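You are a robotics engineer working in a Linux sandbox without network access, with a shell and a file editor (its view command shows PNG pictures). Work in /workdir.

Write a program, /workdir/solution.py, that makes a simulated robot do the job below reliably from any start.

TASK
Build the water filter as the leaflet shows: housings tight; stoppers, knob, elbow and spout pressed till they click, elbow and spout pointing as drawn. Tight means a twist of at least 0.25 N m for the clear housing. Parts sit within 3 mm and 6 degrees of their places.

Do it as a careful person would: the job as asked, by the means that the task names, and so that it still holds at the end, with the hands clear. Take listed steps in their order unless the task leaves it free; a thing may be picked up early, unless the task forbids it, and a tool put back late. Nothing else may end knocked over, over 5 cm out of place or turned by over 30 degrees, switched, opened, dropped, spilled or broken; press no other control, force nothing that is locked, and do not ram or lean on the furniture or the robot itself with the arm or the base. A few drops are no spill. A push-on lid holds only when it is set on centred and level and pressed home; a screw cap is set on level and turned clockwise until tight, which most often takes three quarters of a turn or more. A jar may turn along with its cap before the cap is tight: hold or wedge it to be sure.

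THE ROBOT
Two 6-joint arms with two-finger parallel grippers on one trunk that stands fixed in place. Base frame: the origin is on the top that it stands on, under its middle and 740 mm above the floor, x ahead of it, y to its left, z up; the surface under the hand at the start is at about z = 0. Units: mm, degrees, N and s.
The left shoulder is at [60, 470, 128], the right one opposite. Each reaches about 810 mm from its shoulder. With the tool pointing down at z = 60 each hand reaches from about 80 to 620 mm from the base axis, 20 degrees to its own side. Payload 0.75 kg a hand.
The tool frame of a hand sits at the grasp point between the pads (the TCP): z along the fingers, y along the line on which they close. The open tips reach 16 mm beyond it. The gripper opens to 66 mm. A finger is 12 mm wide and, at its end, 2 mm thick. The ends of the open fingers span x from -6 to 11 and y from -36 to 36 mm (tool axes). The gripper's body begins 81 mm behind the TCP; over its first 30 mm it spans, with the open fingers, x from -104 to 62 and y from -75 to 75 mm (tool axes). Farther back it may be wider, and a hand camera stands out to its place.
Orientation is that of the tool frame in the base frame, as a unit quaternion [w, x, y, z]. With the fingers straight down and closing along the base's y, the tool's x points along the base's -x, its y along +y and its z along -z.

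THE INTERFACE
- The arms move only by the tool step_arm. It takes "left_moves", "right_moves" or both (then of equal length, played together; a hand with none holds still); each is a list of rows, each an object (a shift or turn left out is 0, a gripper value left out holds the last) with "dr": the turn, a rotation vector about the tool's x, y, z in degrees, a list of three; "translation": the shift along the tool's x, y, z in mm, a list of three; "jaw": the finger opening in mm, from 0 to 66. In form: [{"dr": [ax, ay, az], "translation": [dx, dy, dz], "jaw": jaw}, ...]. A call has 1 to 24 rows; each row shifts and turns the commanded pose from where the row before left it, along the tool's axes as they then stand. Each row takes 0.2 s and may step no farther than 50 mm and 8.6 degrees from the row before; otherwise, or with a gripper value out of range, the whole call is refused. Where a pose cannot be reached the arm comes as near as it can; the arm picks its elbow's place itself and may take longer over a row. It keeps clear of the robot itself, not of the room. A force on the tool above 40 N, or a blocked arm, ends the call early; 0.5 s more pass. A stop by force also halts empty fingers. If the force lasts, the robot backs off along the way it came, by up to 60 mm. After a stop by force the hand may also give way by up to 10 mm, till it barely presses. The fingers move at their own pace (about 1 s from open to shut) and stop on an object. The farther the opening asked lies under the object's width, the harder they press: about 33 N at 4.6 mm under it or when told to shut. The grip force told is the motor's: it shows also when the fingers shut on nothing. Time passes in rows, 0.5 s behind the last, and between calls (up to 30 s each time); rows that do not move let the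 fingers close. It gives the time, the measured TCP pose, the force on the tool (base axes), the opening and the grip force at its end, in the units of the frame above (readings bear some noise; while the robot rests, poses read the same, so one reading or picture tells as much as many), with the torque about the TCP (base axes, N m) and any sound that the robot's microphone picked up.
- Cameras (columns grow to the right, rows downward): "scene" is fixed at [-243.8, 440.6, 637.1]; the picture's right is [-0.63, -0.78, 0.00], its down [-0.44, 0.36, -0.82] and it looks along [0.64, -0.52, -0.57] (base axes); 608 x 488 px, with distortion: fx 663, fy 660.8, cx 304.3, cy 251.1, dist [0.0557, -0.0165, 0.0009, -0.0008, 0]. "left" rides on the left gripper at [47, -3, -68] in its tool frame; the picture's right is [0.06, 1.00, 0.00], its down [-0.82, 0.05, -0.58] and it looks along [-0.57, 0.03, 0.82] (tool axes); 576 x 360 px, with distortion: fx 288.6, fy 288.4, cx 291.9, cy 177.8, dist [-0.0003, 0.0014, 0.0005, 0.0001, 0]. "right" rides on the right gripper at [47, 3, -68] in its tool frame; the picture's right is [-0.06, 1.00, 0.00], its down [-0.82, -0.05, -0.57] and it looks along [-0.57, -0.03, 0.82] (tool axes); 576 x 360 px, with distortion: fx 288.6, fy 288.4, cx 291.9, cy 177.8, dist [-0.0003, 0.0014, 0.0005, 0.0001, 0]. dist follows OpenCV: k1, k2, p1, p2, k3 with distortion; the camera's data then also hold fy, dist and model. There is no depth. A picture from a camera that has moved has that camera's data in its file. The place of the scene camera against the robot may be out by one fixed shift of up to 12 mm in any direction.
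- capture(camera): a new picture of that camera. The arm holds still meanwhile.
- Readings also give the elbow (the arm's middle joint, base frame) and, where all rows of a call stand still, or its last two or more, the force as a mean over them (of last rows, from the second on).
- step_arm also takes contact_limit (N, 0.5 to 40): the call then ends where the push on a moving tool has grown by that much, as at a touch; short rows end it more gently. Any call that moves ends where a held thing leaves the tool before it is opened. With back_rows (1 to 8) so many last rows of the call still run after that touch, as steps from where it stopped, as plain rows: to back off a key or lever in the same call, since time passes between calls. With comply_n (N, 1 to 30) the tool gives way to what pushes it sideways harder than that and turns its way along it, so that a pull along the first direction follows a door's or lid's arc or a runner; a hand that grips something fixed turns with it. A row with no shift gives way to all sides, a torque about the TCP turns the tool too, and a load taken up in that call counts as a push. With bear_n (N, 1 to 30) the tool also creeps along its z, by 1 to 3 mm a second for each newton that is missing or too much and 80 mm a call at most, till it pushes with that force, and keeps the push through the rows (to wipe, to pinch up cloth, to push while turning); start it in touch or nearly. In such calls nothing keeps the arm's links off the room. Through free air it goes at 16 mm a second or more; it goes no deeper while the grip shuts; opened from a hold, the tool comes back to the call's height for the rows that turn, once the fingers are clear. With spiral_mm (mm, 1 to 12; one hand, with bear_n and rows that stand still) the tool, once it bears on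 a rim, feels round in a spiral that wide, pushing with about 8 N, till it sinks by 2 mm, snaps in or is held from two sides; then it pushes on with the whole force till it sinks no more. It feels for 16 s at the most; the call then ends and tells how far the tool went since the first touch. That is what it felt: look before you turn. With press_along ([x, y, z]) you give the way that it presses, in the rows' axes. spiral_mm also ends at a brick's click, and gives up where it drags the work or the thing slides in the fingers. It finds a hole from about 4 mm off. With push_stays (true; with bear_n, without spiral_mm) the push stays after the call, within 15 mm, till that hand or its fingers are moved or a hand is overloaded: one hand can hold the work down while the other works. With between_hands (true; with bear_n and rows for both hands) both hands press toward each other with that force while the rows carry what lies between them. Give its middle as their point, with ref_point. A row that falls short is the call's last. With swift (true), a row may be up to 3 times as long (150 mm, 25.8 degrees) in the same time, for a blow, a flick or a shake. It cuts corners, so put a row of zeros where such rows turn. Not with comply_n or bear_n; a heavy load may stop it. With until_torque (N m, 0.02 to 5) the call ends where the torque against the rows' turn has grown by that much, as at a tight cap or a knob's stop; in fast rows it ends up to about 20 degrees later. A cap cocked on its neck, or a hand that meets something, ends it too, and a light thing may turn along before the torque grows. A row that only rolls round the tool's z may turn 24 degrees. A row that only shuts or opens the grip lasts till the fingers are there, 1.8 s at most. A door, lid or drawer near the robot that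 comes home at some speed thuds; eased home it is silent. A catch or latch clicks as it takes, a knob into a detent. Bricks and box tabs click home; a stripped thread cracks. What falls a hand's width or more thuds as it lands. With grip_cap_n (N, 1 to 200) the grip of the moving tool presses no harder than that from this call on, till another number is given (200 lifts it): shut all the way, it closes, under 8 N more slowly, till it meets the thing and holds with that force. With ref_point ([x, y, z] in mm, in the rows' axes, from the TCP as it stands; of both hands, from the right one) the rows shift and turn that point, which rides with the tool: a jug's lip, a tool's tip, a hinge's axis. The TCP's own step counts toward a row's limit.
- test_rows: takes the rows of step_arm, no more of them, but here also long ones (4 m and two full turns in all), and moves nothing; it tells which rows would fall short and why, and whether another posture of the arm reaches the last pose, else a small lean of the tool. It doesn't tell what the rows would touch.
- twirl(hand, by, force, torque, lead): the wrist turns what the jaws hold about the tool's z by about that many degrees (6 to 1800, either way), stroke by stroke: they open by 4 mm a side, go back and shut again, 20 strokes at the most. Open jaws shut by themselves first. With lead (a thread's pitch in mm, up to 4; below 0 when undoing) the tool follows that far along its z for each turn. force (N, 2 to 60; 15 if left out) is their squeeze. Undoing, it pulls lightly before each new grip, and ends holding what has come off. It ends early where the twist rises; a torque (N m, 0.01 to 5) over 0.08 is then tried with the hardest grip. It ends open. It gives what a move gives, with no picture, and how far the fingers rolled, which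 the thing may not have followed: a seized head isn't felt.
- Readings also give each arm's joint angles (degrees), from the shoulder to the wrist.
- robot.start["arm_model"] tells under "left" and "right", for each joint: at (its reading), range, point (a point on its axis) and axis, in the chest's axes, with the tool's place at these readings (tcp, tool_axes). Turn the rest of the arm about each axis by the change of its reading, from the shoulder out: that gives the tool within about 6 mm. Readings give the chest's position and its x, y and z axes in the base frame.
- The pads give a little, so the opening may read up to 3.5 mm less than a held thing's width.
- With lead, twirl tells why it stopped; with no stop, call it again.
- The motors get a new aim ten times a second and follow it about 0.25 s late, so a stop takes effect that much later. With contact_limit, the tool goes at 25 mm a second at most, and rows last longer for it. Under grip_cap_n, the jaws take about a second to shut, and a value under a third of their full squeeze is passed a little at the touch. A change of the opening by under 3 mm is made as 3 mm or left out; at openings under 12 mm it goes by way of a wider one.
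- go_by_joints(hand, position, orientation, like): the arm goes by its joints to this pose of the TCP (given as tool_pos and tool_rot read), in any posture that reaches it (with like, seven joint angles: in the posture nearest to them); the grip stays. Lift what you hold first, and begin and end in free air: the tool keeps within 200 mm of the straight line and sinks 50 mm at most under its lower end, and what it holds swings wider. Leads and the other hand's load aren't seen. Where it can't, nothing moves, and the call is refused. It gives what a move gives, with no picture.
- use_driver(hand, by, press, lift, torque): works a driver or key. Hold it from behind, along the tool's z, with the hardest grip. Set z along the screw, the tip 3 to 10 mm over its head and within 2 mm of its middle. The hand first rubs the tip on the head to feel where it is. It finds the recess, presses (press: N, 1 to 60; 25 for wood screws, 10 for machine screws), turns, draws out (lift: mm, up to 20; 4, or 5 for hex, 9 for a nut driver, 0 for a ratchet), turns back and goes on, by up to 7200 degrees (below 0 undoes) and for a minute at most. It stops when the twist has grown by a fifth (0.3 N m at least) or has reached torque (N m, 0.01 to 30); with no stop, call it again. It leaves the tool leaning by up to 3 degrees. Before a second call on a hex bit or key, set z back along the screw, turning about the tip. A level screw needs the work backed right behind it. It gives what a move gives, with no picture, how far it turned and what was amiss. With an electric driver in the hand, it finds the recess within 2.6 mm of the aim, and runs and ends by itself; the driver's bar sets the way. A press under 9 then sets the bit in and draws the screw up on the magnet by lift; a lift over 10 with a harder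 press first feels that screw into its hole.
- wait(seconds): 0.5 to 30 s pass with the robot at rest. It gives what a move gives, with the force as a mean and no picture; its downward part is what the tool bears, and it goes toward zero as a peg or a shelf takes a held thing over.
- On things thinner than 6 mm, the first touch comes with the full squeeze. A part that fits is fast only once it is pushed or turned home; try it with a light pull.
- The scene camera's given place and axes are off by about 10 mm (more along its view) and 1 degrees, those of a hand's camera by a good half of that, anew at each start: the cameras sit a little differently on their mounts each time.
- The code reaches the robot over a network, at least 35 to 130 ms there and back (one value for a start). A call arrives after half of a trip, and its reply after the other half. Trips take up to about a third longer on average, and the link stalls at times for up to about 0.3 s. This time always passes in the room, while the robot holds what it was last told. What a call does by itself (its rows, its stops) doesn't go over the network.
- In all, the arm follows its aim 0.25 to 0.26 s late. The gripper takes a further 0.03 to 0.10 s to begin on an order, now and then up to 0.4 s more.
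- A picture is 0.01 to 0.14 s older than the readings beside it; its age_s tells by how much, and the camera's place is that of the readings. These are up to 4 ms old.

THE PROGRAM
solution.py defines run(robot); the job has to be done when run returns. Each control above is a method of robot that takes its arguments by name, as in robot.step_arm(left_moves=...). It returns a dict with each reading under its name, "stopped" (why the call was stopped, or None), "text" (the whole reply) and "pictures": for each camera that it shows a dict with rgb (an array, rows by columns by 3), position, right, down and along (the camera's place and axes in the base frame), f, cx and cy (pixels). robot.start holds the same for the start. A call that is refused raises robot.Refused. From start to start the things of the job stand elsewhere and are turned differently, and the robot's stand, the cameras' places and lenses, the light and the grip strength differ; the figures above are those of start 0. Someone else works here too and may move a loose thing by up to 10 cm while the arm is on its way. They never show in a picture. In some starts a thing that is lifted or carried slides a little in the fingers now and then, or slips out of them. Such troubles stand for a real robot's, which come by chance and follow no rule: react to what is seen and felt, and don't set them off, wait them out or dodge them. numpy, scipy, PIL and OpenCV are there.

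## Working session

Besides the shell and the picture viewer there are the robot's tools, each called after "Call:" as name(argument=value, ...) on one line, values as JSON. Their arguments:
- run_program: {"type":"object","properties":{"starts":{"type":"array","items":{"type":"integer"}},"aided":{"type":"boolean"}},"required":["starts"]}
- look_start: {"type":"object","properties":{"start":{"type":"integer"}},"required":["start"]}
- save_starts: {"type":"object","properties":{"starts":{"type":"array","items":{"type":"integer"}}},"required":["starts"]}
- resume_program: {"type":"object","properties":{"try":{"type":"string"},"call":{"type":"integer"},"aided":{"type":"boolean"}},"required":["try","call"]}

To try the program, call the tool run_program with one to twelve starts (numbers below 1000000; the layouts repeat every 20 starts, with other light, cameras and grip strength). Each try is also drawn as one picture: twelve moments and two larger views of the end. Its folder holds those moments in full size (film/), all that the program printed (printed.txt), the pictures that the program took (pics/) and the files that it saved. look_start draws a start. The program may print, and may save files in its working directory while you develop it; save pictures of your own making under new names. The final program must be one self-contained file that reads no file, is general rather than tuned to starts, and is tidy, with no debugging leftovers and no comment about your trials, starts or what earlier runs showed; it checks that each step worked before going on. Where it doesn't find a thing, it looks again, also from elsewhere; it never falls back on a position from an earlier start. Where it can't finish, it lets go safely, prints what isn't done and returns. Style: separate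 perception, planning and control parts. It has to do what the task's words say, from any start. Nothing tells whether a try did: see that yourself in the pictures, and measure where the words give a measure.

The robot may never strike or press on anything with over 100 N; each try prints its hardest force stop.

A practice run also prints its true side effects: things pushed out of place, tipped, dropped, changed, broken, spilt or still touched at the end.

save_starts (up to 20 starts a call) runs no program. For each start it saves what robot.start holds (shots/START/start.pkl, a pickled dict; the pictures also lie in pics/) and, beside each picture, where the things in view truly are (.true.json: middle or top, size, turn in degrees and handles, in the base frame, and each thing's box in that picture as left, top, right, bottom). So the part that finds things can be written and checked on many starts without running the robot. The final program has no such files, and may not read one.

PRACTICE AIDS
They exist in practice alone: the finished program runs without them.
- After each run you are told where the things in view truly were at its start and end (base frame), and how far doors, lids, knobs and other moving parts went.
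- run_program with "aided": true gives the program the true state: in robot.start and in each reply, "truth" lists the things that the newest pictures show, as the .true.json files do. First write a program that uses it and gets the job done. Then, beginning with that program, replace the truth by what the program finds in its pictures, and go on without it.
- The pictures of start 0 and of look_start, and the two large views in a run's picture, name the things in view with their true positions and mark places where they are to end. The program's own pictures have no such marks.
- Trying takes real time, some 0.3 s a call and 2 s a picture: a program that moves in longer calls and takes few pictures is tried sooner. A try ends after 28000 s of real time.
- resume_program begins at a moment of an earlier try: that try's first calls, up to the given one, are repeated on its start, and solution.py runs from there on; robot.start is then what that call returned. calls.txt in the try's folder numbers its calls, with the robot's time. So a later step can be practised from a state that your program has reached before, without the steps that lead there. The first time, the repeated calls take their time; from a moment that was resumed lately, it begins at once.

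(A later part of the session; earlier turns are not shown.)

```bash
cd /workdir && cat src/g_finder.py src/h_world.py
```

```text
# =============================================================================
# Perception, part three: finding things whose places are not known.
# =============================================================================

LIKELY, FOUND, SURE = 0.5, 0.66, 0.85


class Finder:
    """Searches some views for things of one kind. The thing that is sought, if known, hides nothing."""

    def __init__(self, world, kind, views, sought=None):
        self.world, self.kind, self.views, self.sought = world, kind, views, sought
        self.fitter = Fitter(views, kind.solids, world.blockers(sought))

    def find(self, centre, radius, count=1, least=FOUND, hints=(), doubt=None):
        """The best fits near a point or a hinted pose. Doubt tells for a pose how far the cameras may be off."""
        fits = [self.settled(track(self.fitter, self.kind, hint, 2.0)) for hint in hints]
        for view in self.views:
            for guess in self._guesses(view, centre, radius, count + 2):
                if not any(quality(self.kind, fit) > FOUND and apart(self.kind, guess, fit.pose) < 4 for fit in fits):
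                    fit = self._try(guess, view, doubt(guess) if doubt else 0.0)
                    fits.append(self.settled(fit) if quality(self.kind, fit) > LIKELY and not doubt else fit)
        chosen = []
        for fit in sorted(fits, key=lambda fit: -self.merit(fit) - 0.06 * is_upright(fit.pose)):
            middles = np.array([Thing(self.kind, other.pose).middle for other in [fit] + chosen])
            if self.merit(fit) > least and (length(middles[1:] - middles[0]) > 17).all():
                chosen.append(fit)
        return chosen[:count]

    def merit(self, fit):
        """The fit's score, less where it has few edges, the wrong colour or no room."""
        colour = min(self.fitter.colour_share(name, apply(fit.pose, marks)) for name, marks in self.kind.marks.items())
        overlap = -self._room(apply(fit.pose, self.kind.skin)).min()
        return quality(self.kind, fit) * min(1.0, 0.4 + colour) - 0.05 * max(0.0, overlap - 3)

    def settled(self, fit):
        """The fit with the thing resting flat, if the pictures bear that out about as well."""
        level = self.world.at_rest(self.kind, fit.pose)
        flat = self.fitter.fit(level, spread_of(self.kind, level, 1.5, 0.1, 0.1, 4), 1)
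        return flat if flat.score > fit.score - 0.05 and apart(self.kind, flat.pose, fit.pose) < 4 else fit

    def _room(self, points):
        if not self.kind.pinches:
            return np.zeros(len(points))
        others = [thing for thing in self.world.things if thing.kind.rests and thing is not self.sought]
        return np.min([points[:, 2]] + [distance_to(thing.kind.solids, apply(inverse(thing.pose), points))
                                        for thing in others if length(points - thing.middle).min() < 200], axis=0)

    def _try(self, guess, view, doubt):
        sight = guess[:3, :3].T @ unit(Thing(self.kind, guess).middle - view.pose[:3, 3])
        covariance = spread_of(self.kind, guess, 2.5, 1.0, self._yaw_step / 2, self._yaw_step / 2) + doubt
        covariance[:3, :3] += 36 * np.outer(sight, sight)
        return self.fitter.fit(guess, covariance, 2)

    @property
    def _yaw_step(self):
        return min(20.0, 1300 / length(self.kind.bounds.high - self.kind.bounds.low))

    def _guesses(self, view, centre, radius, count):
        """The resting poses whose outlines agree best with the edges of one view."""
        steps = np.arange(-radius, radius, 3.5 if self.kind.pinches else 6.0)
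        spots = grid_of(steps, steps, [0])
        spots = spots[length(spots) < radius] + (*centre[:2], 0)
        if self.kind.pinches:
            spots[:, 2] = self.world.floor(spots)
        unclaimed, found = self._unclaimed(view), []
        masks = {colour: view.colours[colour] * unclaimed for colour in self.kind.marks}
        for rest in self.kind.rests + [shift(z=1.0)] * (self.kind in (ELBOW, SPOUT)):
            rest = shift(*Thing(self.kind, rest).middle * (-1, -1, 0)) @ rest
            sweep = self.kind.symmetry or (1 if abs(rest[2, 2]) > 0.99 else 360)
            yaws = np.linspace(0, sweep, int(np.ceil(sweep / self._yaw_step)), endpoint=False)
            entries = [entry for yaw in yaws for entry in self._best_spots(view, masks, turn(z=yaw) @ rest, spots)]
            best = []
            for agreement, pose in sorted(entries, key=lambda entry: -entry[0])[:40]:
                if len(best) < count and all(apart(self.kind, pose, other) > 9 for _, other in best):
                    best.append((agreement, pose))
            found += best
        least = 0.55 * max((agreement for agreement, _ in found), default=0.0)
        return [pose for agreement, pose in found if agreement > least]

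    def _unclaimed(self, view):
        """Where a part could show in the view: near edges, and not on the parts that are known."""
        mask = view.free.astype(np.float32)
        if self.kind.pinches:
            mask *= cv2.dilate(length(view.edge_field(2.0, False)), np.ones((7 if self.kind is SPOUT else 45,) * 2)) > 0.2
            for thing in self.fitter.blockers:
                corners = apply(inverse(view.pose) @ thing.pose, thing.kind.skin)
                if thing.kind not in (BASE, SPOUT) and corners[:, 2].min() > 20:
                    cv2.fillConvexPoly(mask, cv2.convexHull(view.project(corners).astype(np.int32)), 0)
        return mask

    def _best_spots(self, view, masks, attitude, spots):
        """For each patch of spots, the agreement and pose at the best one that shows the right colour."""
        for colour, marks in self.kind.marks.items():
            if len(spots):
                spots = spots[sample(masks[colour], view.pixels(spots[:, None] + apply(attitude, marks))).mean(1) > 0.45]
        size = 70 if self.kind.pinches else 120
        patches = np.round(spots[:, 0] / size) + 100 * np.round(spots[:, 1] / size)
        found = []
        for patch in np.unique(patches):
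            here = spots[patches == patch]
            in_camera = inverse(view.pose) @ shift(*here.mean(0)) @ attitude
            bearing = unit(apply(attitude, inverse(in_camera)[:3, 3]) @ attitude[:3, :3])
            contour = Contour(view, *sparse_outline(self.kind, tuple(np.round(5 * bearing))), in_camera)
            moves = np.pad((here - here.mean(0)) @ attitude[:3, :3], ((0, 0), (0, 3)))
            agreement = contour.match(moves, 2.0 if self.kind.pinches else 4.0, False) / len(contour.pixels)
            found.append((agreement.max(), shift(*here[agreement.argmax()]) @ attitude))
        return found


def quality(kind, fit):
    """About 1 for a right fit, and less the fewer edges bear it out."""
    return fit.score * fit.count / (fit.count + 12) / kind.clarity


def nearest_twin(kind, pose, other):
    """Of the poses that look the same as this one, the one that is turned least from the other."""
    between = inverse(pose) @ other
    angle = heading((between[0, 0] + between[1, 1], between[1, 0] - between[0, 1]))
    return pose @ turn(z=round(angle / kind.symmetry) * kind.symmetry if kind.symmetry else angle)


def apart(kind, pose, other):
    """How far a thing's surface lies apart in two poses."""
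    return length(apply(nearest_twin(kind, pose, other), kind.skin) - apply(other, kind.skin)).mean()


def track(fitter, kind, pose, reach=1.0):
    """The fit of a part that should be close to a pose."""
    spreads = [(1.0, 0.5, 0.5, 2.0), reach * np.array([2.5, 1.5, 3.0, 6.0])]
    return fitter.fit_nearest(pose, [spread_of(kind, pose, *spread) for spread in spreads])


def track_socket(fitter, pose, seat):
    """The fit of a level thing that should be close to a pose, above all near the seat."""
    spreads = [(0.7, 0.7, 0.4, 0.1, 0.1, 0.2), (2.5, 2.5, 0.5, 0.1, 0.1, 0.8), (7, 7, 0.5, 0.1, 0.1, 2.5)]
    return fitter.fit_nearest(pose, [spread_about(shift(*seat[:3, 3]), pose, spread) for spread in spreads])


def track_in_hand(view):
    """The fit of the held part, which may have slid down or swung between the pads."""
    thing, in_hand = view.load
    pose, pads = view.tool @ in_hand, view.tool @ shift(PAD_MIDDLE, 0, 8)
    firm = spread_about(pads, pose, [0.7, 0.3, 0.7, 0.5, 0.7, 0.5]) + np.diag([0, 0, 0, 0, 0, 3.0 ** 2])
    slid = firm + spread_of(thing.kind, pose, 0, 6, 0, 0)
    swung = [slid + spread_about(pads, pose, [2.5, 0.3, 2.5, swing / 5, swing, swing / 5]) for swing in (7, 25)]
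    return Fitter([view], thing.kind.solids, in_hand=True).fit_nearest(pose, [firm, slid, *swung])


def is_upright(pose):
    return pose[2, 2] > 0.997


@functools.cache
def sparse_outline(kind, bearing):
    """A few points of the outline that a kind of thing shows from afar in this direction."""
    eye = Thing(kind, np.eye(4)).middle + 350 * unit(bearing)
    return outline_of(kind.solids, eye, 2 + length(kind.bounds.high - kind.bounds.low) / 30)


def spread_of(kind, pose, sideways, upward, tilt, yaw):
    """The covariance of a pose that may be off by so much about the thing's middle."""
    return spread_about(shift(*Thing(kind, pose).middle), pose, [sideways, sideways, upward, tilt, tilt, yaw])


# =============================================================================
# Planning, part one: what stands where, and how near an arm comes to it.
# =============================================================================

FINGER_TIP = 15.7
TABLE_GIVE = 2.0
FAR_ENOUGH = 30.0
LEAFLET = Kind("leaflet", [Box((0, -900, -80), (500, 900, 0))])
TRUNK = Kind("trunk", [post(0, 0, 0, 900, 65)] + [post(60, y, 0, 70, 100) for y in (-470, 470)])
PARKED_ARM = Kind("parked arm", [Box((-130, -60, -60), (60, 60, 350)), Box((-130, -75, 235), (380, 75, 520))])
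UNEXPLORED = Kind("unexplored space", [Box((100, -750, 0), (600, 600, 175))])


class Thing:
    """One part, tray or obstacle. It is mounted once it sits on the base, and sure while its pose is trusted."""

    def __init__(self, kind, pose):
        self.kind, self.pose, self.mounted, self.sure = kind, pose, False, True

    @property
    def middle(self):
        return apply(self.pose, (self.kind.bounds.low + self.kind.bounds.high) / 2)


class World:
    """All things that have been found. Until the table is explored, the space over it counts as taken."""

    def __init__(self):
        self.things = [Thing(TRUNK, np.eye(4))]
        self.parked_arm = self.add(PARKED_ARM, shift(z=2000))
        self.unexplored = self.add(UNEXPLORED, np.eye(4))
        self.leaflet = self.add(LEAFLET, shift(450) @ turn(y=-58))

    def add(self, kind, pose):
        self.things.append(Thing(kind, pose))
        return self.things[-1]

    def all(self, *kinds):
        return [thing for thing in self.things if thing.kind in kinds]

    @property
    def base(self):
        return self.all(BASE)[0]

    def mark_explored(self):
        """Frees the space over the table. The leaflet leans against the wall right behind the trays."""
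        self.things.remove(self.unexplored)
        self.leaflet.pose[0, 3] = np.mean([tray.pose[0, 3] for tray in self.all(*TRAYS)]) + TRAY_HALF[0] - 5

    def move(self, moved, pose):
        """Gives a thing a new pose. The base takes along what is mounted on it."""
        change = pose @ inverse(moved.pose)
        for thing in self.things:
            if thing is moved or (thing.mounted and moved.kind is BASE):
                thing.pose = change @ thing.pose

    def floor(self, points):
        """The height of the table, tray or base under each point."""
        heights = np.zeros(np.shape(points)[:-1])
        for thing in self.all(*TRAYS, BASE):
            half, top = (BASE_HALF, DECK) if thing.kind is BASE else (TRAY_HALF, TRAY_TOP)
            heights = np.where((np.abs(apply(inverse(thing.pose), points)[..., :2]) < half).all(-1), top, heights)
        return heights

    def at_rest(self, kind, pose):
        """The pose nearest to this one in which such a thing rests flat on a floor or rack."""
        rest = min(kind.rests, key=lambda rest: angle_between(rest[2, :3], pose[2, :3]))
        middle, up = Thing(kind, pose).middle, pose[:3, :3] @ rest[2, :3]
        level = shift(*middle) @ turn(*unit(np.cross(up, UP)) * angle_between(up, UP)) @ shift(*-middle) @ pose
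        floors = [self.floor(middle) if kind.pinches else 0.0] + [RING_RACKS[0][2]] * (kind is RING)
        level[2, 3] = rest[2, 3] + min(floors, key=lambda floor: abs(floor + rest[2, 3] - level[2, 3]))
        return level

    def blockers(self, *skip):
        """The things that may hide others."""
        return [thing for thing in self.all(BASE, *PARTS) if thing not in skip]

    def loose(self, *kinds):
        return [thing for thing in self.all(*kinds) if not thing.mounted]

    def gaps(self, balls, skip=None, floor=True):
        """The free space round each ball (x, y, z, radius), up to FAR_ENOUGH. It may leave out the floors."""
        points, radii = balls[..., :3].reshape(-1, 3), balls[..., 3].ravel()
        gaps = np.full(len(points), FAR_ENOUGH)
        if floor:
            gaps = np.minimum(gaps, points[:, 2] + TABLE_GIVE - radii)
        for thing in self.things:
            if thing is skip:
                continue
            bounds = thing.kind.bounds
            top = apply(thing.pose, bounds.skin())[:, 2].max()
            near = np.flatnonzero(points[:, 2] - radii < top + gaps)
            local = apply(inverse(thing.pose), points[near])
            close = bounds.distance(local) - radii[near] < gaps[near]
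            near, local = near[close], local[close]
            if len(near):
                solids = [solid for solid in thing.kind.solids if floor or solid is not TRAY_SOLIDS[0]]
                gaps[near] = np.minimum(gaps[near], distance_to(solids, local) - radii[near])
        return gaps.reshape(balls.shape[:-1])

    def depth_of(self, thing, pose):
        """How far the thing has to rise from this pose to be free of all that is round it."""
        rises = np.arange(0.0, 160.0, 4.0)
        points = apply(pose, thing.kind.skin) + rises[:, None, None] * UP
        free = self.gaps(as_balls(points), thing).min(1) > 3.5
        return max(0.0, rises[free.argmax()] - 4.0)


def as_balls(points, radius=0.0):
    return np.concatenate([points, np.full(np.shape(points)[:-1] + (1,), radius)], -1)


def finger_balls():
    """Balls along the four long edges of a finger; y counts outward from the pad."""
    balls = []
    for back in (0.8, 5, 10, 16, 23, 31, 40, 50, 60):
        radius = 0.9 + 0.1 * back
        balls += [(x, y, FINGER_TIP - back, radius)
                  for x in (-1.8 - 0.36 * back + radius, 8.3 + 0.2 * back - radius)
                  for y in (0.1 * back + radius, 2.0 + 0.44 * back - radius)]
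    return np.array(balls + [(16, 20, -53, 13), (-16, 20, -53, 14), (8, 28, -66, 14), (-16, 30, -66, 16)])


FINGER_BALLS = finger_balls()
PALM_BALLS = np.array(
    [(x, y, -85.5, 13) for x in (-6, 6) for y in range(-63, 64, 14)]
    + [(*corner, 5) for corner in grid_of((-14, 14), (-71, 71), (-94, -77))]
    + [(51, y, -83, 17) for y in (-8, 8)] + [(x, y, -113, 23) for x in (-91, -72) for y in (-6, 6)]
    + [(28, 0, -98, 18), (-13, 0, -118, 36), (0, 0, -155, 40), (0, 0, -195, 42)], float)
LINK_BALLS = {1: np.array([(0, 0, 160, 45), (0, 0, 225, 45), (15, 0, 290, 50)], float),
              2: np.array([(0, 0, z, 45) for z in range(0, 300, 45)], float)}


def hand_balls(jaw):
    finger = FINGER_BALLS + (0, jaw / 2, 0, 0)
    return np.vstack([finger, finger * (1, -1, 1, 1), PALM_BALLS])


def carried(poses, balls):
    """These balls as each of many poses carries them."""
    points = balls[:, :3] @ np.swapaxes(poses[..., :3, :3], -1, -2) + poses[..., None, :3, 3]
    return np.concatenate([points, np.broadcast_to(balls[:, 3:], points.shape[:-1] + (1,))], -1)


def arm_gaps(world, model, joints, hand, skip=None, floor=True):
    """The least free space round the whole arm for each row of joint angles."""
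    links = model.links(joints)
    balls = [carried(links[-1], hand)] + [carried(links[number], balls) for number, balls in LINK_BALLS.items()]
    return world.gaps(np.concatenate(balls, -2), skip, floor).min(-1)
```

```bash
cd /workdir && cat src/i_planner.py
```

```text
# =============================================================================
# Planning, part two: free paths, and how to take a part and where to put it.
# =============================================================================

JOINTS_LOW = np.array([-110.0, -75.0, 21.0, -125.0, 10.0, -171.0])
JOINTS_HIGH = np.array([110.0, 68.0, 165.0, 125.0, 123.5, 171.0])
HAND_DOWN = turn(y=180)
PAD_MIDDLE = 2.5
SIGHT_ANGLE = 27.0
APPROACH = 30.0
HOVER = 14.0
PATH_MARGIN = 20.0
MOVE_COST = 6.0
OUT_OF_QUESTION = 1e6


class Failure(Exception):
    """A step did not work; the text says why."""


class NoWay(Failure):
    """The arms cannot get there."""


class Lost(Failure):
    """A thing is not where it was thought to be."""

    def __init__(self, thing):
        super().__init__(f"the {thing.kind.name} is not where it was")
        self.thing = thing


class GiveUp(Exception):
    """The job cannot be finished; the text says why."""


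def reachable(joints, slack=0.0):
    return ((joints > JOINTS_LOW - slack) & (joints < JOINTS_HIGH + slack)).all(-1)


class Router:
    """Finds a path of straight pieces in joint space that keeps an arm and its load clear."""

    def __init__(self, world, model, hand, skip=None):
        self.world, self.model, self.hand, self.skip = world, model, hand, skip

    def route(self, start, goal):
        ends = self._gaps(np.array([start, goal]))
        random = np.random.default_rng(0)
        paths = [[start, *first, *second[::-1], goal] for first in self._exits(start) for second in self._exits(goal)]
        paths.sort(key=lambda path: self._lengths(path).sum() + 30 * len(path))
        for path in paths[:200]:
            middle = (path[0] + path[-1]) / 2 + random.normal(size=6) * (10, 10, 15, 15, 15, 30) - (0, 35, 0, 0, 0, 0)
            if reachable(middle):
                paths.append(path[:len(path) // 2] + [middle] + path[len(path) // 2:])
        best, best_ease = None, 0.4
        for path in paths:
            ease = self._ease(path, ends)
            if ease >= 1:
                return path[1:]
            if ease > best_ease:
                best, best_ease = path[1:], ease
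        if best is None:
            raise NoWay("there is no free path for the arm")
        return best

    def _gaps(self, joints):
        return arm_gaps(self.world, self.model, joints, self.hand, self.skip)

    def _exits(self, joints):
        """Ways out of a posture: straight up or back along the fingers, then up by the shoulder."""
        tool = self.model.tool(joints)
        poses = [shift(z=rise) @ tool for rise in (30, 70, 130)] + [tool @ shift(z=-70)]
        firsts = [[]] + [[row] for row in self.model.joints_for(np.array(poses))
                         if reachable(row) and np.abs(row - joints).max() < 70]
        exits = list(firsts)
        for first in firsts:
            raised = [(first or [joints])[0] - (0, angle, 0, 0, 0, 0) for angle in (10, 22, 40)]
            exits += [first + [row] for row in raised if row[1] > JOINTS_LOW[1]]
        return exits

    @staticmethod
    def _lengths(path):
        """Roughly how far the hand's edges travel on each piece."""
        return length(np.diff(path, axis=0) * (9, 7, 6, 3, 4, 1.8))

    def _ease(self, path, ends):
        """The least ratio of free space to wanted space; near its ends a path may be as tight as they are."""
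        way = np.r_[0, np.cumsum(self._lengths(path) + 1e-6)]
        stops = np.linspace(0, way[-1], 3 + int(way[-1] / 14))
        joints = np.column_stack([np.interp(stops, way, column) for column in np.transpose(path)])
        wanted = np.minimum(ends[0] - 1 + 0.08 * stops, ends[1] - 1 + 0.08 * (way[-1] - stops))
        wanted = np.minimum(wanted, PATH_MARGIN)
        return (1 + (self._gaps(joints) - wanted) / np.maximum(wanted, 3.0)).min()


def vantage(world, model, hand, target, wish, skip=None):
    """Joint angles from which the hand's camera has a free sight of a point, as near to a wish as can be.

    The wish is the distance, the lean of the sight line away from the shoulder and sideways, and the spin about it.
    """
    options = grid_of(wish[0] * np.array([0.8, 1.0, 1.2, 1.45]), range(-30, 66, 10), range(-40, 41, 10),
                      range(-160, 161, 20))
    options = options[np.argsort(length((options - wish) / (0.2 * wish[0], 10, 10, 50)))]
    frame = shift(*target) @ turn(z=heading(target - model.root[:3, 3]))
    from_eye = turn(y=SIGHT_ANGLE) @ shift(*-model.mount[:3, 3])
    for batch in np.array_split(options, 40):
        eyes = np.array([frame @ turn(y=-outward) @ turn(x=sideways) @ HAND_DOWN @ turn(z=spin) @ shift(z=-distance)
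                         for distance, outward, sideways, spin in batch])
        joints = model.joints_for(eyes @ from_eye)
        for eye, row in zip(eyes[reachable(joints, -2.0)], joints[reachable(joints, -2.0)]):
            if (row[1] > -45 and model.links(row)[4][2, 3] < 620 and arm_gaps(world, model, row, hand, skip) > 22
                    and not behind(world.all(*CARTRIDGES, HOUSING), eye[:3, 3], target - 45 * eye[None, :3, 2]).any()):
                return row
    raise NoWay(f"the {model.side} hand's camera cannot get a sight of the place")


class Hold:
    """One grasp: the pose of the tool in the frame of the part, and how far back the hand is free of the part."""

    def __init__(self, kind, pinch, yaw, lean):
        sin, cos = abs(np.sin(np.radians(lean))), np.cos(np.radians(lean))
        self.pinch, self.lean = pinch, lean
        pads = pinch.frame @ shift(z=pinch.tip + (FINGER_TIP - pinch.depth) * cos + 4.7 * sin) @ turn(z=yaw)
        self.tool = pads @ turn(y=-lean) @ HAND_DOWN @ shift(-PAD_MIDDLE, 0, -pinch.depth)
        backs = np.arange(0.0, 130.0, 5.0)
        tools = np.array([self.tool @ shift(z=-back) for back in backs])
        balls = np.array([carried(tools, hand_balls(jaw)) for jaw in (0.0, pinch.opening)])
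        shut, opened = (distance_to(kind.solids, balls[..., :3]) - balls[..., 3]).min(-1)
        self.retreat = max(APPROACH, backs[shut < 8].max(initial=0.0) + 5)
        self.is_clear = opened.min() > 2.0


@functools.cache
def holds_of(kind):
    """All grasps in which the hand, coming in along its fingers, keeps clear of the part itself."""
    holds = [Hold(kind, pinch, yaw, lean) for pinch in kind.pinches for yaw in pinch.yaws for lean in pinch.leans]
    return [hold for hold in holds if hold.is_clear]


@functools.cache
def pokes_of(kind):
    """The ways to set the shut fingertips on top of a part."""
    pinch = Pinch(0, kind.skin[:, 2].max(), FINGER_TIP, play=0.0)
    return [Hold(kind, pinch, yaw, lean) for yaw in range(0, kind.symmetry or 1, 20) for lean in range(-30, 31, 10)]


class Place:
    """A pose for a part. Its sockets are the things that it must fit into there, and how deep is its depth."""

    def __init__(self, pose, sockets=(), cost=0.0):
        self.pose, self.sockets, self.cost = pose, sockets, cost
        self.depth = 0.0


class Move:
    """One arm takes a thing with one hold and puts it down: the part's poses at both ends."""

    def __init__(self, thing, side, hold, source, start, place, end, cost):
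        self.thing, self.side, self.hold, self.cost = thing, side, hold, cost
        self.source, self.start, self.place, self.end = source, start, place, end


class Planner:
    """Chooses arm and grasp, and puts in stops on the way where one grasp will not do."""

    def __init__(self, world, models):
        self.world, self.models = world, models

    def stance_costs(self, model, thing, tools, pinch, retreat, depth):
        """The cost of taking or leaving a part at each tool pose, with the ways in and out."""
        ways = [tools @ shift(z=-back) for back in np.linspace(0, retreat, 4)]
        ways += [shift(z=rise) @ tools for rise in np.linspace(0, depth + HOVER, 3 + int(depth / 30))[1:]]
        joints = model.joints_for(np.stack(ways, 1))
        costs = np.full(len(tools), OUT_OF_QUESTION)
        steady = (np.abs(joints - joints[:, :1]) < 50).all((1, 2))
        usable = np.flatnonzero(reachable(joints).all(1) & steady & (tools[:, 2, 2] < 0.1))
        if len(usable):
            low = self.world.gaps(carried(tools[usable], hand_balls(pinch.opening)), thing).min(1)
            usable = usable[low > 0.0]
        if not len(usable):
            return costs
        joints = joints[usable]
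        gaps = np.minimum(arm_gaps(self.world, model, joints[:, :4], hand_balls(pinch.opening), thing, False).min(1),
                          arm_gaps(self.world, model, joints[:, 4:], hand_balls(pinch.width), thing, False).min(1))
        gaps = np.minimum(gaps, arm_gaps(self.world, model, joints[:, 0], PALM_BALLS, thing))
        lean = np.degrees(np.arccos(np.clip(-tools[usable, 2, 2], -1, 1)))
        room = np.minimum(joints - JOINTS_LOW, JOINTS_HIGH - joints).min(1)
        strain = (lean / 45) ** 2 + (joints[:, 0, 3] / 80) ** 2 + np.exp(-room / (4, 4, 9, 4, 4, 4)) @ (1, 0.6, 2, 1, 0.6, 0.6)
        costs[usable] = np.where(gaps > 0.0, strain + 8 * np.exp(-gaps / 2) + 0.5 * np.exp(-gaps / 12), OUT_OF_QUESTION)
        return costs

    def _table(self, thing, holds, place, lift):
        """For each arm and hold: the least cost at this place, and the twin pose of the part that has it."""
        place.depth = self.world.depth_of(thing, place.pose)
        poses = shift(z=lift) @ place.pose @ thing.kind.twins
        costs = np.empty((len(self.models), len(holds), len(poses)))
        for pinch, retreat in {(hold.pinch, hold.retreat) for hold in holds}:
            rows = [k for k, hold in enumerate(holds) if (hold.pinch, hold.retreat) == (pinch, retreat)]
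            tools = np.array([poses @ holds[k].tool for k in rows]).reshape(-1, 4, 4)
            for number, model in enumerate(self.models):
                found = self.stance_costs(model, thing, tools, pinch, retreat, place.depth)
                costs[number, rows] = found.reshape(len(rows), -1) + pinch.cost
        return costs.min(2).ravel(), costs.argmin(2).ravel()

    def next_move(self, things, seat):
        """The first move of the cheapest way to bring one of these like things to the seat."""
        moves = [self._first_move(thing, seat, []) for thing in things]
        best = min(moves, key=lambda move: move.cost)
        if best.cost > 2 * MOVE_COST + 2:
            best = self._first_move(best.thing, seat, self._stops(best.thing, seat.pose[:3, 3]))
        return best if best.cost < OUT_OF_QUESTION else self._make_room(best.thing, seat)

    def _make_room(self, thing, seat):
        """A move that takes another part out of the way of this one."""
        def nearness(kind, pose):
            return length(apply(pose, kind.skin) - thing.middle).min()

        others = [other for other in self.world.loose(*PARTS) if other is not thing]
        for other in sorted(others, key=lambda other: nearness(other.kind, other.pose))[:4]:
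            pose, other.pose = other.pose, shift(z=2000)
            helps = self._first_move(thing, seat, self._stops(thing, seat.pose[:3, 3])).cost < OUT_OF_QUESTION
            other.pose = pose
            stops = self._stops(other, other.middle) if helps else []
            for stop in sorted(stops, key=lambda stop: -length(Thing(other.kind, stop.pose).middle - thing.middle)):
                move = self._first_move(other, stop, [])
                if move.cost < OUT_OF_QUESTION and apart(other.kind, stop.pose, pose) > 20:
                    return move
        raise NoWay(f"no grasp brings the {thing.kind.name} to its seat")

    def best_stance(self, thing, holds, places, side=None):
        """The cheapest way for one arm, or either, to have a thing at one of the places with one of the holds."""
        moves = []
        for place in places:
            costs, twins = self._table(thing, holds, place, thing.kind.drop)
            for choice in np.flatnonzero(costs < OUT_OF_QUESTION):
                pose = place.pose @ thing.kind.twins[twins[choice]]
                moves.append(Move(thing, self.models[choice // len(holds)].side, holds[choice % len(holds)],
                                  place, pose, place, pose, costs[choice] + place.cost))
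        moves = [move for move in moves if side in (None, move.side)]
        if not moves:
            raise NoWay(f"the hand has no room at the {thing.kind.name}")
        return min(moves, key=lambda move: move.cost)

    def set_aside(self, thing, hold, side):
        """A move that puts down a held thing at a safe place."""
        return self.best_stance(thing, [hold], self._stops(thing, thing.middle), side)

    def _first_move(self, thing, seat, stops):
        kind, holds = thing.kind, holds_of(thing.kind)
        places = [Place(level_twin(kind, thing.pose)), seat] + stops
        takes = [self._table(thing, holds, place, 0.0) for place in places]
        puts = [self._table(thing, holds, place, kind.drop) for place in places] if kind.drop else takes
        take_costs = np.array([costs for costs, _ in takes])
        put_costs = np.array([MOVE_COST + place.cost + costs * (1.5 if place.sockets else 1)
                              for place, (costs, _) in zip(places, puts)])
        steps = take_costs[:, None] + put_costs
        totals, following = dijkstra(steps.min(2).T, indices=1, return_predecessors=True)
        there = following[0]
        choice = steps[0, there].argmin()
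        return Move(thing, self.models[choice // len(holds)].side, holds[choice % len(holds)],
                    places[0], places[0].pose @ kind.twins[takes[0][1][choice]],
                    places[there], places[there].pose @ kind.twins[puts[there][1][choice]], totals[0])

    def _stops(self, thing, toward):
        """Places where the thing can be left in order to take it anew."""
        kind, stops = thing.kind, []
        if kind in RACKS:
            tray = self.world.all(RACKS[kind][0])[0]
            others = [other.pose[:3, 3] for other in self.world.things if other.kind.pinches and other is not thing]
            for rack in RACKS[kind][1]:
                if length(np.array(others) - apply(tray.pose, rack)).min() > (45 if kind is RING else 20):
                    stops += [Place(tray.pose @ shift(*rack) @ turn(z=yaw), [tray])
                              for yaw in range(0, kind.symmetry or 1, 20)]
        for rest in kind.rests[:2]:
            upright = rest[2, 2] > 0.99
            if kind is SPOUT or (not upright and not kind.symmetry and thing.pose[2, 2] > 0.9):
                continue
            middle = Thing(kind, rest).middle * (1, 1, 0)
            size = length((apply(rest, kind.skin) - middle)[:, :2]).max()
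            for spot in self._free_spots(thing, toward, size, 8 if upright else 3):
                stops += [Place(shift(*spot) @ turn(z=yaw) @ shift(*-middle) @ rest, cost=0.0 if upright else 1.0)
                          for yaw in range(0, (kind.symmetry or 1) if upright else 360, 30)]
        return stops

    def _free_spots(self, thing, toward, size, count):
        """Spots of bare table or tray, well apart, first those that both arms reach best."""
        spots = grid_of(np.arange(120, 500, 15), np.arange(-560, 420, 15), [0])
        spots[:, 2] = self.world.floor(spots)
        spots = spots[spots[:, 2] < DECK]
        room = self.world.gaps(as_balls(spots + 6 * UP, size), thing, floor=False)
        reach = np.max([length((spots - model.root[:3, 3])[:, :2]) for model in self.models], axis=0)
        merit = reach + 0.1 * length(spots - toward) - 5 * room
        spots, chosen = spots[room > 10][np.argsort(merit[room > 10])], []
        while len(spots) and len(chosen) < count:
            chosen.append(spots[0])
            spots = spots[length(spots - spots[0]) > 480 / count]
        return chosen

    def screw_stroke(self, thing):
        """The arm, the hold and the tool poses of the longest clockwise stroke on an upright part."""
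        pose = shift(*thing.pose[:3, 3])
        turns = np.array([pose @ turn(z=-angle) for angle in range(0, 360, 10)])
        best, best_merit = None, 0.0
        for model in self.models:
            for hold in holds_of(thing.kind):
                costs = self.stance_costs(model, thing, turns @ hold.tool, hold.pinch, hold.retreat, 0.0)
                joints = model.joints_for(turns @ hold.tool)
                smooth = (costs < 5) & (np.roll(costs, -1) < 5) & (np.abs(np.roll(joints, -1, 0) - joints).max(1) < 30)
                for first in np.flatnonzero(smooth & ~np.roll(smooth, 1)):
                    steps = np.argmin(np.roll(smooth, -first))
                    merit = steps / (1 + abs(hold.lean) / 20) - 0.1 * costs[first]
                    if merit > best_merit:
                        best, best_merit = (model.side, hold, -10.0 * first, 10.0 * steps), merit
        if best is None:
            raise NoWay(f"no hand can turn the {thing.kind.name}")
        return best


def level_twin(kind, pose):
    """For a round part, the same pose with its y axis level."""
    if kind.symmetry or abs(pose[2, 2]) > 0.999:
        return pose
    across = unit(np.cross(UP, pose[:3, 2]))
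    return from_axes(np.cross(across, pose[:3, 2]), across, pose[:3, 2], pose[:3, 3])
```

```bash
cd /workdir && cat src/k_arm.py src/l_rig.py src/m_scout.py
```

```text
# =============================================================================
# Control, part one: moving one soft arm to true poses.
# =============================================================================

JOINT_STIFFNESS = np.radians([150.0, 350.0, 250.0, 40.0, 55.0, 12.0])
JAW_OPEN = 66.0


class Stopped(Failure):
    """The robot ended a call early."""


def count_clicks(reply):
    heard = [line for line in reply.get("text", "").splitlines() if line.startswith("heard")]
    return sum("snap" in line or "click" in line for line in heard)


class Arm:
    """Sends rows to one arm, keeps track of what it was told and closes the loop on its readings."""

    def __init__(self, robot, side):
        self.robot, self.side = robot, side
        self.model = ArmModel(side, robot.start)
        self.held, self.hold = None, None
        self.clicks = 0
        self.read(robot.start)
        self._forget_command()

    def read(self, reply):
        self.reply = reply
        self.joints = self.model.read_joints(reply)
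        self.jaw = float(reply[self.side + "_gripper_width"])
        self.force = np.array(reply[self.side + "_contact_force"], float)
        self.moment = np.array(reply[self.side + "_moment"], float)
        self.clicks += count_clicks(reply)

    def _forget_command(self):
        self.command = self.model.nominal_tool(self.joints)
        self.goal, self.sag, self.leaning = self.joints.copy(), np.zeros(6), np.zeros(6)

    @property
    def aim(self):
        return solve_chain(self.model.nominal_root, self.command)

    @property
    def play(self):
        """How far friction lets each joint lag; at the shoulder it grows with the reach."""
        reach = length(self.model.links(self.goal)[4][:2, 3] - self.model.root[:2, 3])
        return np.array([0.09, 0.0014 * reach, 0.27, 0.06, 0.08, 0.06])

    @property
    def tool(self):
        return self.model.tool(self.joints)

    @property
    def in_hand(self):
        """The pose of the held part in the tool frame."""
        return inverse(self.hold.tool)

    @property
    def balls(self):
        """The hand and what it holds, for keeping clear of things."""
        load = [as_balls(apply(self.in_hand, self.held.kind.skin), 2.0)] if self.held else []
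        return np.vstack([hand_balls(self.jaw)] + load)

    def joints_for(self, poses):
        joints = self.model.joints_for(poses)
        if not reachable(joints, 5.0).all():
            raise NoWay(f"the {self.side} arm cannot reach the pose")
        return joints

    def look(self):
        reply = self.robot.capture(camera=self.side)
        self.clicks += count_clicks(reply)
        return View(reply["pictures"][self.side], self.model, self.joints, self.jaw, self.held and (self.held, self.in_hand))

    def send(self, rows, **options):
        for first in range(0, len(rows), 24):
            self.read(self.robot.step_arm(**{self.side + "_moves": rows[first:first + 24]}, **options))
            stopped = self.reply["stopped"] or "out of reach" in self.reply["text"]
            if stopped:
                self._forget_command()
            if self.held and ("left the tool" in self.reply["text"] or self.jaw < 0.4 * self.hold.pinch.width):
                thing, self.held = self.held, None
                thing.pose = self.tool @ self.in_hand
                thing.pose[2, 3] -= apply(thing.pose, thing.kind.skin)[:, 2].min()
                raise Lost(thing)
            if stopped:
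                raise Stopped(f"the {self.side} arm stopped: {self.reply['stopped'] or 'out of reach'}")

    def drive(self, aims, step, least=1, **options):
        """Leads the command through these joint angles. The robot takes rows to a tenth."""
        aims, rows = np.clip(aims, np.maximum(self.model.limits[:, 0], JOINTS_LOW - 6), self.model.limits[:, 1]), []
        for here, there in zip([self.aim, *aims], aims):
            probe = self.model.nominal_tool(np.linspace(here, there, 7))
            moves = np.array([to_vector(inverse(a) @ b) for a, b in zip(probe, probe[1:])])
            count = 6 * max(length(moves[:, :3]).max() / step, length(moves[:, 3:]).max() / min(7.8, step))
            for pose in self.model.nominal_tool(np.linspace(here, there, max(least, int(np.ceil(count))) + 1)[1:]):
                move = np.round(to_vector(inverse(self.command) @ pose), 1)
                self.command = self.command @ from_vector(move)
                rows.append({"translation": move[:3].tolist(), "dr": move[3:].tolist()})
        self.send(rows, **options)

    def follow(self, path, step=35.0, learn=0.6, **options):
        """Goes through joint angles, leading each joint by its sag and play, and learns the sag."""
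        aims, last = [], self.joints
        for goal in path:
            self.leaning = np.clip(self.leaning + (goal - last) / 0.12, -1, 1)
            aims.append(goal + self.sag + self.play * self.leaning)
            self.goal = last = goal
        self.drive(aims, step, **options)
        self.sag += learn * np.clip(self.goal - self.joints, -1.5, 1.5)

    def glide(self, pose, step=15.0, learn=0.6):
        """Goes to a true pose in a straight line."""
        start = self.model.tool(self.goal)
        move = to_vector(inverse(start) @ pose)
        count = max(1, int(np.ceil(max(length(move[:3]) / (0.9 * step), length(move[3:]) / 6.5))))
        poses = np.array([blend(start, pose, (k + 1) / count) for k in range(count)])
        self.follow(self.joints_for(poses), step, learn)

    def bear(self, pose, force, point=(0, 0, 0)):
        """Holds a pose while this point of the tool frame pushes with a force, given in base axes."""
        self.goal = self.joints_for(pose)
        levers = np.degrees(joint_motions(self.model.links(self.goal), shift(*apply(pose, point)))[:3]) / 1000
        strain = levers.T @ force / JOINT_STIFFNESS
        self.leaning = np.clip(self.leaning + strain / 0.2, -1, 1)
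        self.drive([self.goal + self.sag + self.play * self.leaning + strain], 4.0, 2)

    def settle(self, pose, point=(0, 0, 0), sideways=0.6, upward=1.5, tries=6):
        """Corrects until this point of the tool frame rests where the pose puts it."""
        for _ in range(tries):
            miss = apply(pose, point) - apply(self.tool, point)
            if length(miss[:2]) < sideways and abs(miss[2]) < upward and length(turn_of(inverse(pose) @ self.tool)) < 1:
                break
            self.glide(pose)

    def set_jaw(self, opening, force=None):
        self.send([{"jaw": float(opening)}], **({} if force is None else {"grip_cap_n": force}))


PARKED = np.array([0.0, -25.0, 85.0, 0.0, 105.0, 0.0])


class Rig:
    """Both arms among the things on the table. One works while the other is parked."""

    def __init__(self, robot):
        self.arms = {side: Arm(robot, side) for side in ("left", "right")}
        self.models = [arm.model for arm in self.arms.values()]
        self.world = World()

    def use(self, side):
        """Parks the other arm and gives this one."""
        for arm in self.arms.values():
            if arm.side != side:
                self.park(arm)
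                self.world.parked_arm.pose = arm.model.root
        return self.arms[side]

    def park(self, arm):
        if np.abs(arm.goal - PARKED).max() > 1:
            self.travel(arm, PARKED)

    def travel(self, arm, joints):
        for stop in Router(self.world, arm.model, arm.balls, arm.held).route(arm.goal, joints):
            arm.follow([stop], 40.0)

    def approach(self, arm, tool, opening):
        """Brings the hand to a pose with its fingers this far apart; it travels with the narrower opening."""
        if opening < arm.jaw - 2:
            arm.set_jaw(opening)
        self.travel(arm, arm.joints_for(tool))
        if opening > arm.jaw + 1:
            arm.set_jaw(opening)

    def views_of(self, target, distance):
        """Pictures of a place from three sides, by the nearest empty hand that can see it."""
        empty = [arm for arm in self.arms.values() if not arm.held]
        for arm in sorted(empty, key=lambda arm: abs(length(target - arm.model.root[:3, 3]) - 350)):
            views = []
            for wish in ((0, 20, 50), (30, 0, 0), (0, -20, -50)):
                with contextlib.suppress(NoWay):
                    views.append(self.look_at(arm.side, target, (distance, *wish)))
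            if len(views) > 1:
                return views
        return []

    def look_at(self, side, target, wish):
        arm = self.use(side)
        hand = np.vstack([arm.balls, hand_balls(JAW_OPEN)])
        self.travel(arm, vantage(self.world, arm.model, hand, np.array(target, float), wish, arm.held))
        if arm.jaw < JAW_OPEN - 4 and not arm.held:
            arm.set_jaw(JAW_OPEN)
        return arm.look()


# =============================================================================
# Control, part two: looking round the table.
# =============================================================================

TABLE_MIDDLE = np.array([330.0, -80.0, 30.0])
BASE_LOOKS = [(310, 40, 0, 60), (300, 20, 20, -80), (300, 10, -20, 120), (300, 10, 0, -140), (300, 50, 10, -20)]
TRAY_LOOKS = [(340, 0, 20, 100), (340, 0, -20, -100), (330, 30, 0, 0)]
CONTENTS = {LEFT_TRAY: [*CARTRIDGES, RING, STOPPER], RIGHT_TRAY: [HOUSING, CATCHER, KNOB, SPOUT, ELBOW]}
SMALL_PARTS = [STOPPER, ELBOW]
SEARCH_DISTANCE, SEARCH_RADIUS = 330.0, 200.0


def regions_round(point):
    """Middles of regions that cover the table, from this point outward."""
    middles = grid_of((130, 330, 530), range(-620, 621, 248), [20])
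    return [np.r_[point[:2], 20.0], *middles[np.argsort(length(middles - point))]]


class Survey:
    """The first look round: it finds the base, the trays and the parts, and calibrates the arms on them."""

    def __init__(self, rig):
        self.rig, self.world = rig, rig.world
        self.calibration = Calibration(rig.models)
        self.views = []

    def run(self):
        for side, kind, sense in (("left", LEFT_TRAY, 1), ("right", RIGHT_TRAY, -1)):
            self._circle(side, BASE, TABLE_MIDDLE, BASE_LOOKS)
            first = len(self.views)
            tray = self._circle(side, kind, TABLE_MIDDLE + (35, 320 * sense, 0), TRAY_LOOKS)
            for part in CONTENTS[kind]:
                self._gather(part, self.views[first:], tray.middle, 210)
        for tray in self.world.all(*TRAYS):
            self._complete(tray)
        self._sight_all()
        self.world.mark_explored()

    def _complete(self, tray):
        """Looks farther and farther from a tray for the parts that were not seen on it."""
        for centre in regions_round(tray.middle + 60 * unit(TABLE_MIDDLE - tray.middle)):
            missing = [kind for kind in CONTENTS[tray.kind] if len(self.world.all(kind)) < PARTS.count(kind)]
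            if not missing:
                return
            views = self.rig.views_of(centre, SEARCH_DISTANCE)
            self.views += views
            for kind in missing:
                self._gather(kind, views, centre, SEARCH_RADIUS)
        raise Failure(f"a {missing[0].name} is not on the table")

    def _look(self, side, target, wish):
        view = self.rig.look_at(side, target, wish)
        self.views.append(view)
        if sum(other.model is view.model for other in self.views) <= 5:
            self._sight_fingers(view)
            self._solve()
        return view

    def _circle(self, side, kind, region, wishes):
        """Finds the base or a tray from high up, then looks at it from all sides."""
        known = self.world.all(kind)
        for number, offset in enumerate([(0, 0, 0), (0, 130, 0), (0, -130, 0), (-100, 0, 0), (80, 0, 0)]):
            target = (known[0].middle if known else region) + offset
            view = self._look(side, target, (450, 15, 0, 40 * number))
            fits = Finder(self.world, kind, [view], *known).find(
                target, 220, doubt=functools.partial(self.calibration.camera_doubt, view))
            if fits:
                break
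        else:
            raise Failure(f"the {kind.name} is not in sight")
        thing = known[0] if known else self._enter(kind, self.world.at_rest(kind, fits[0].pose))
        self.calibration.add_sighting(view, thing, fits[0], 0.2)
        self._solve()
        for wish in wishes:
            view = self._look(side, thing.middle + 20 * UP, wish)
            for other in self.world.all(BASE, kind):
                self._sight(view, other, wide=True)
                self._solve()
        return thing

    def _enter(self, kind, pose):
        """Adds a thing. Those that stand on a floor tell the calibration what is level."""
        rest = self.world.at_rest(kind, pose)
        thing = self.world.add(kind, pose)
        if is_upright(rest) and is_upright(pose) and abs(rest[2, 3] - pose[2, 3]) < 9:
            self.calibration.add_thing(thing, rest, spread_of(kind, rest, 50, 1.0 if kind in TRAYS else 0.3, 0.03, 15))
        else:
            self.calibration.add_thing(thing, pose, spread_of(kind, pose, 10, 5, 4, 6))
        return thing

    def _gather(self, kind, views, centre, radius):
        """Finds as many parts of this kind as are still missing."""
        missing = PARTS.count(kind) - len(self.world.all(kind))
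        finder = Finder(self.world, kind, views)
        for fit in finder.find(centre, radius, missing, LIKELY if kind in SMALL_PARTS else FOUND) if missing else []:
            thing = self._enter(kind, fit.pose)
            thing.sure = kind not in SMALL_PARTS or (quality(kind, fit) > SURE and is_upright(fit.pose))
            for view in views:
                self._sight(view, thing)
            self._solve()

    def _sight_fingers(self, view):
        fit = FingerFitter(view).fit(view.tool, self.calibration.doubt(view, None))
        if fit.score > 0.45:
            self.calibration.add_sighting(view, None, fit)

    def _sight(self, view, thing, wide=False):
        fitter = Fitter([view], thing.kind.solids, self.world.blockers(thing))
        if wide:
            fit = fitter.fit(thing.pose, 2 * self.calibration.doubt(view, thing))
        else:
            fit = fitter.fit(thing.pose, spread_of(thing.kind, thing.pose, 1.5, 1.0, 0.7, 2), 0)
        if fit.score > FOUND * thing.kind.clarity and fit.count >= (20 if thing.kind.pinches else 80):
            self.calibration.add_sighting(view, thing, fit, 0.15 if thing.kind in (*TRAYS, HOUSING, ELBOW) else 1.0)

    def _sight_all(self):
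        """Measures everything anew, now that it is known what hides what."""
        self.calibration.forget_things()
        for view in self.views:
            for thing in self.calibration.homes:
                if thing.sure and length(thing.middle - view.pose[:3, 3]) < 560:
                    self._sight(view, thing)
        self._solve()

    def _solve(self):
        self.calibration.solve()
        for view in self.views:
            view.refresh()


class Scout:
    """Looks for things that have been moved or have fallen."""

    def __init__(self, rig):
        self.rig, self.world = rig, rig.world

    def examine(self, thing, hints=()):
        """Takes a close look at where a thing should be, and tells whether it is there."""
        size = length(thing.kind.bounds.high - thing.kind.bounds.low)
        views = self.rig.views_of(thing.middle, 140 + 0.5 * size)
        fits = Finder(self.world, thing.kind, views, thing).find(thing.middle, 30, hints=[thing.pose, *hints])
        thing.sure = bool(fits)
        if fits:
            self.world.move(thing, fits[0].pose)
        return thing.sure

    def search(self, thing):
        """Finds a lost thing: first near its last place, twice, as it may still be on the move, then all over."""
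        last = thing.pose
        seats = [self.world.base.pose @ seat for step in STEPS for kind, seat in step if kind is thing.kind]
        regions = regions_round(thing.middle)
        for centre in regions[:1] + regions:
            views = self.rig.views_of(centre, SEARCH_DISTANCE)
            self._review(views, thing)
            finder = Finder(self.world, thing.kind, views, thing)
            for fit in finder.find(centre, SEARCH_RADIUS, 2, LIKELY, [last, *seats]):
                self.world.move(thing, fit.pose)
                if self.examine(thing):
                    return
            self.world.move(thing, last)
        raise GiveUp(f"the {thing.kind.name} is lost")

    def _review(self, views, sought):
        """Follows up the other things in these views that have been pushed aside."""
        for thing in self.world.loose(BASE, *TRAYS, *PARTS):
            finder = Finder(self.world, thing.kind, views, thing)
            fit = finder.fitter.fit(thing.pose, spread_of(thing.kind, thing.pose, 0.5, 0.3, 0.2, 0.3), 0)
            if thing is not sought and fit.count > 50 and quality(thing.kind, fit) < LIKELY:
                for fit in finder.find(thing.middle, 110, hints=[thing.pose]):
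                    self.world.move(thing, fit.pose)
                    thing.sure = thing.kind not in SMALL_PARTS
```

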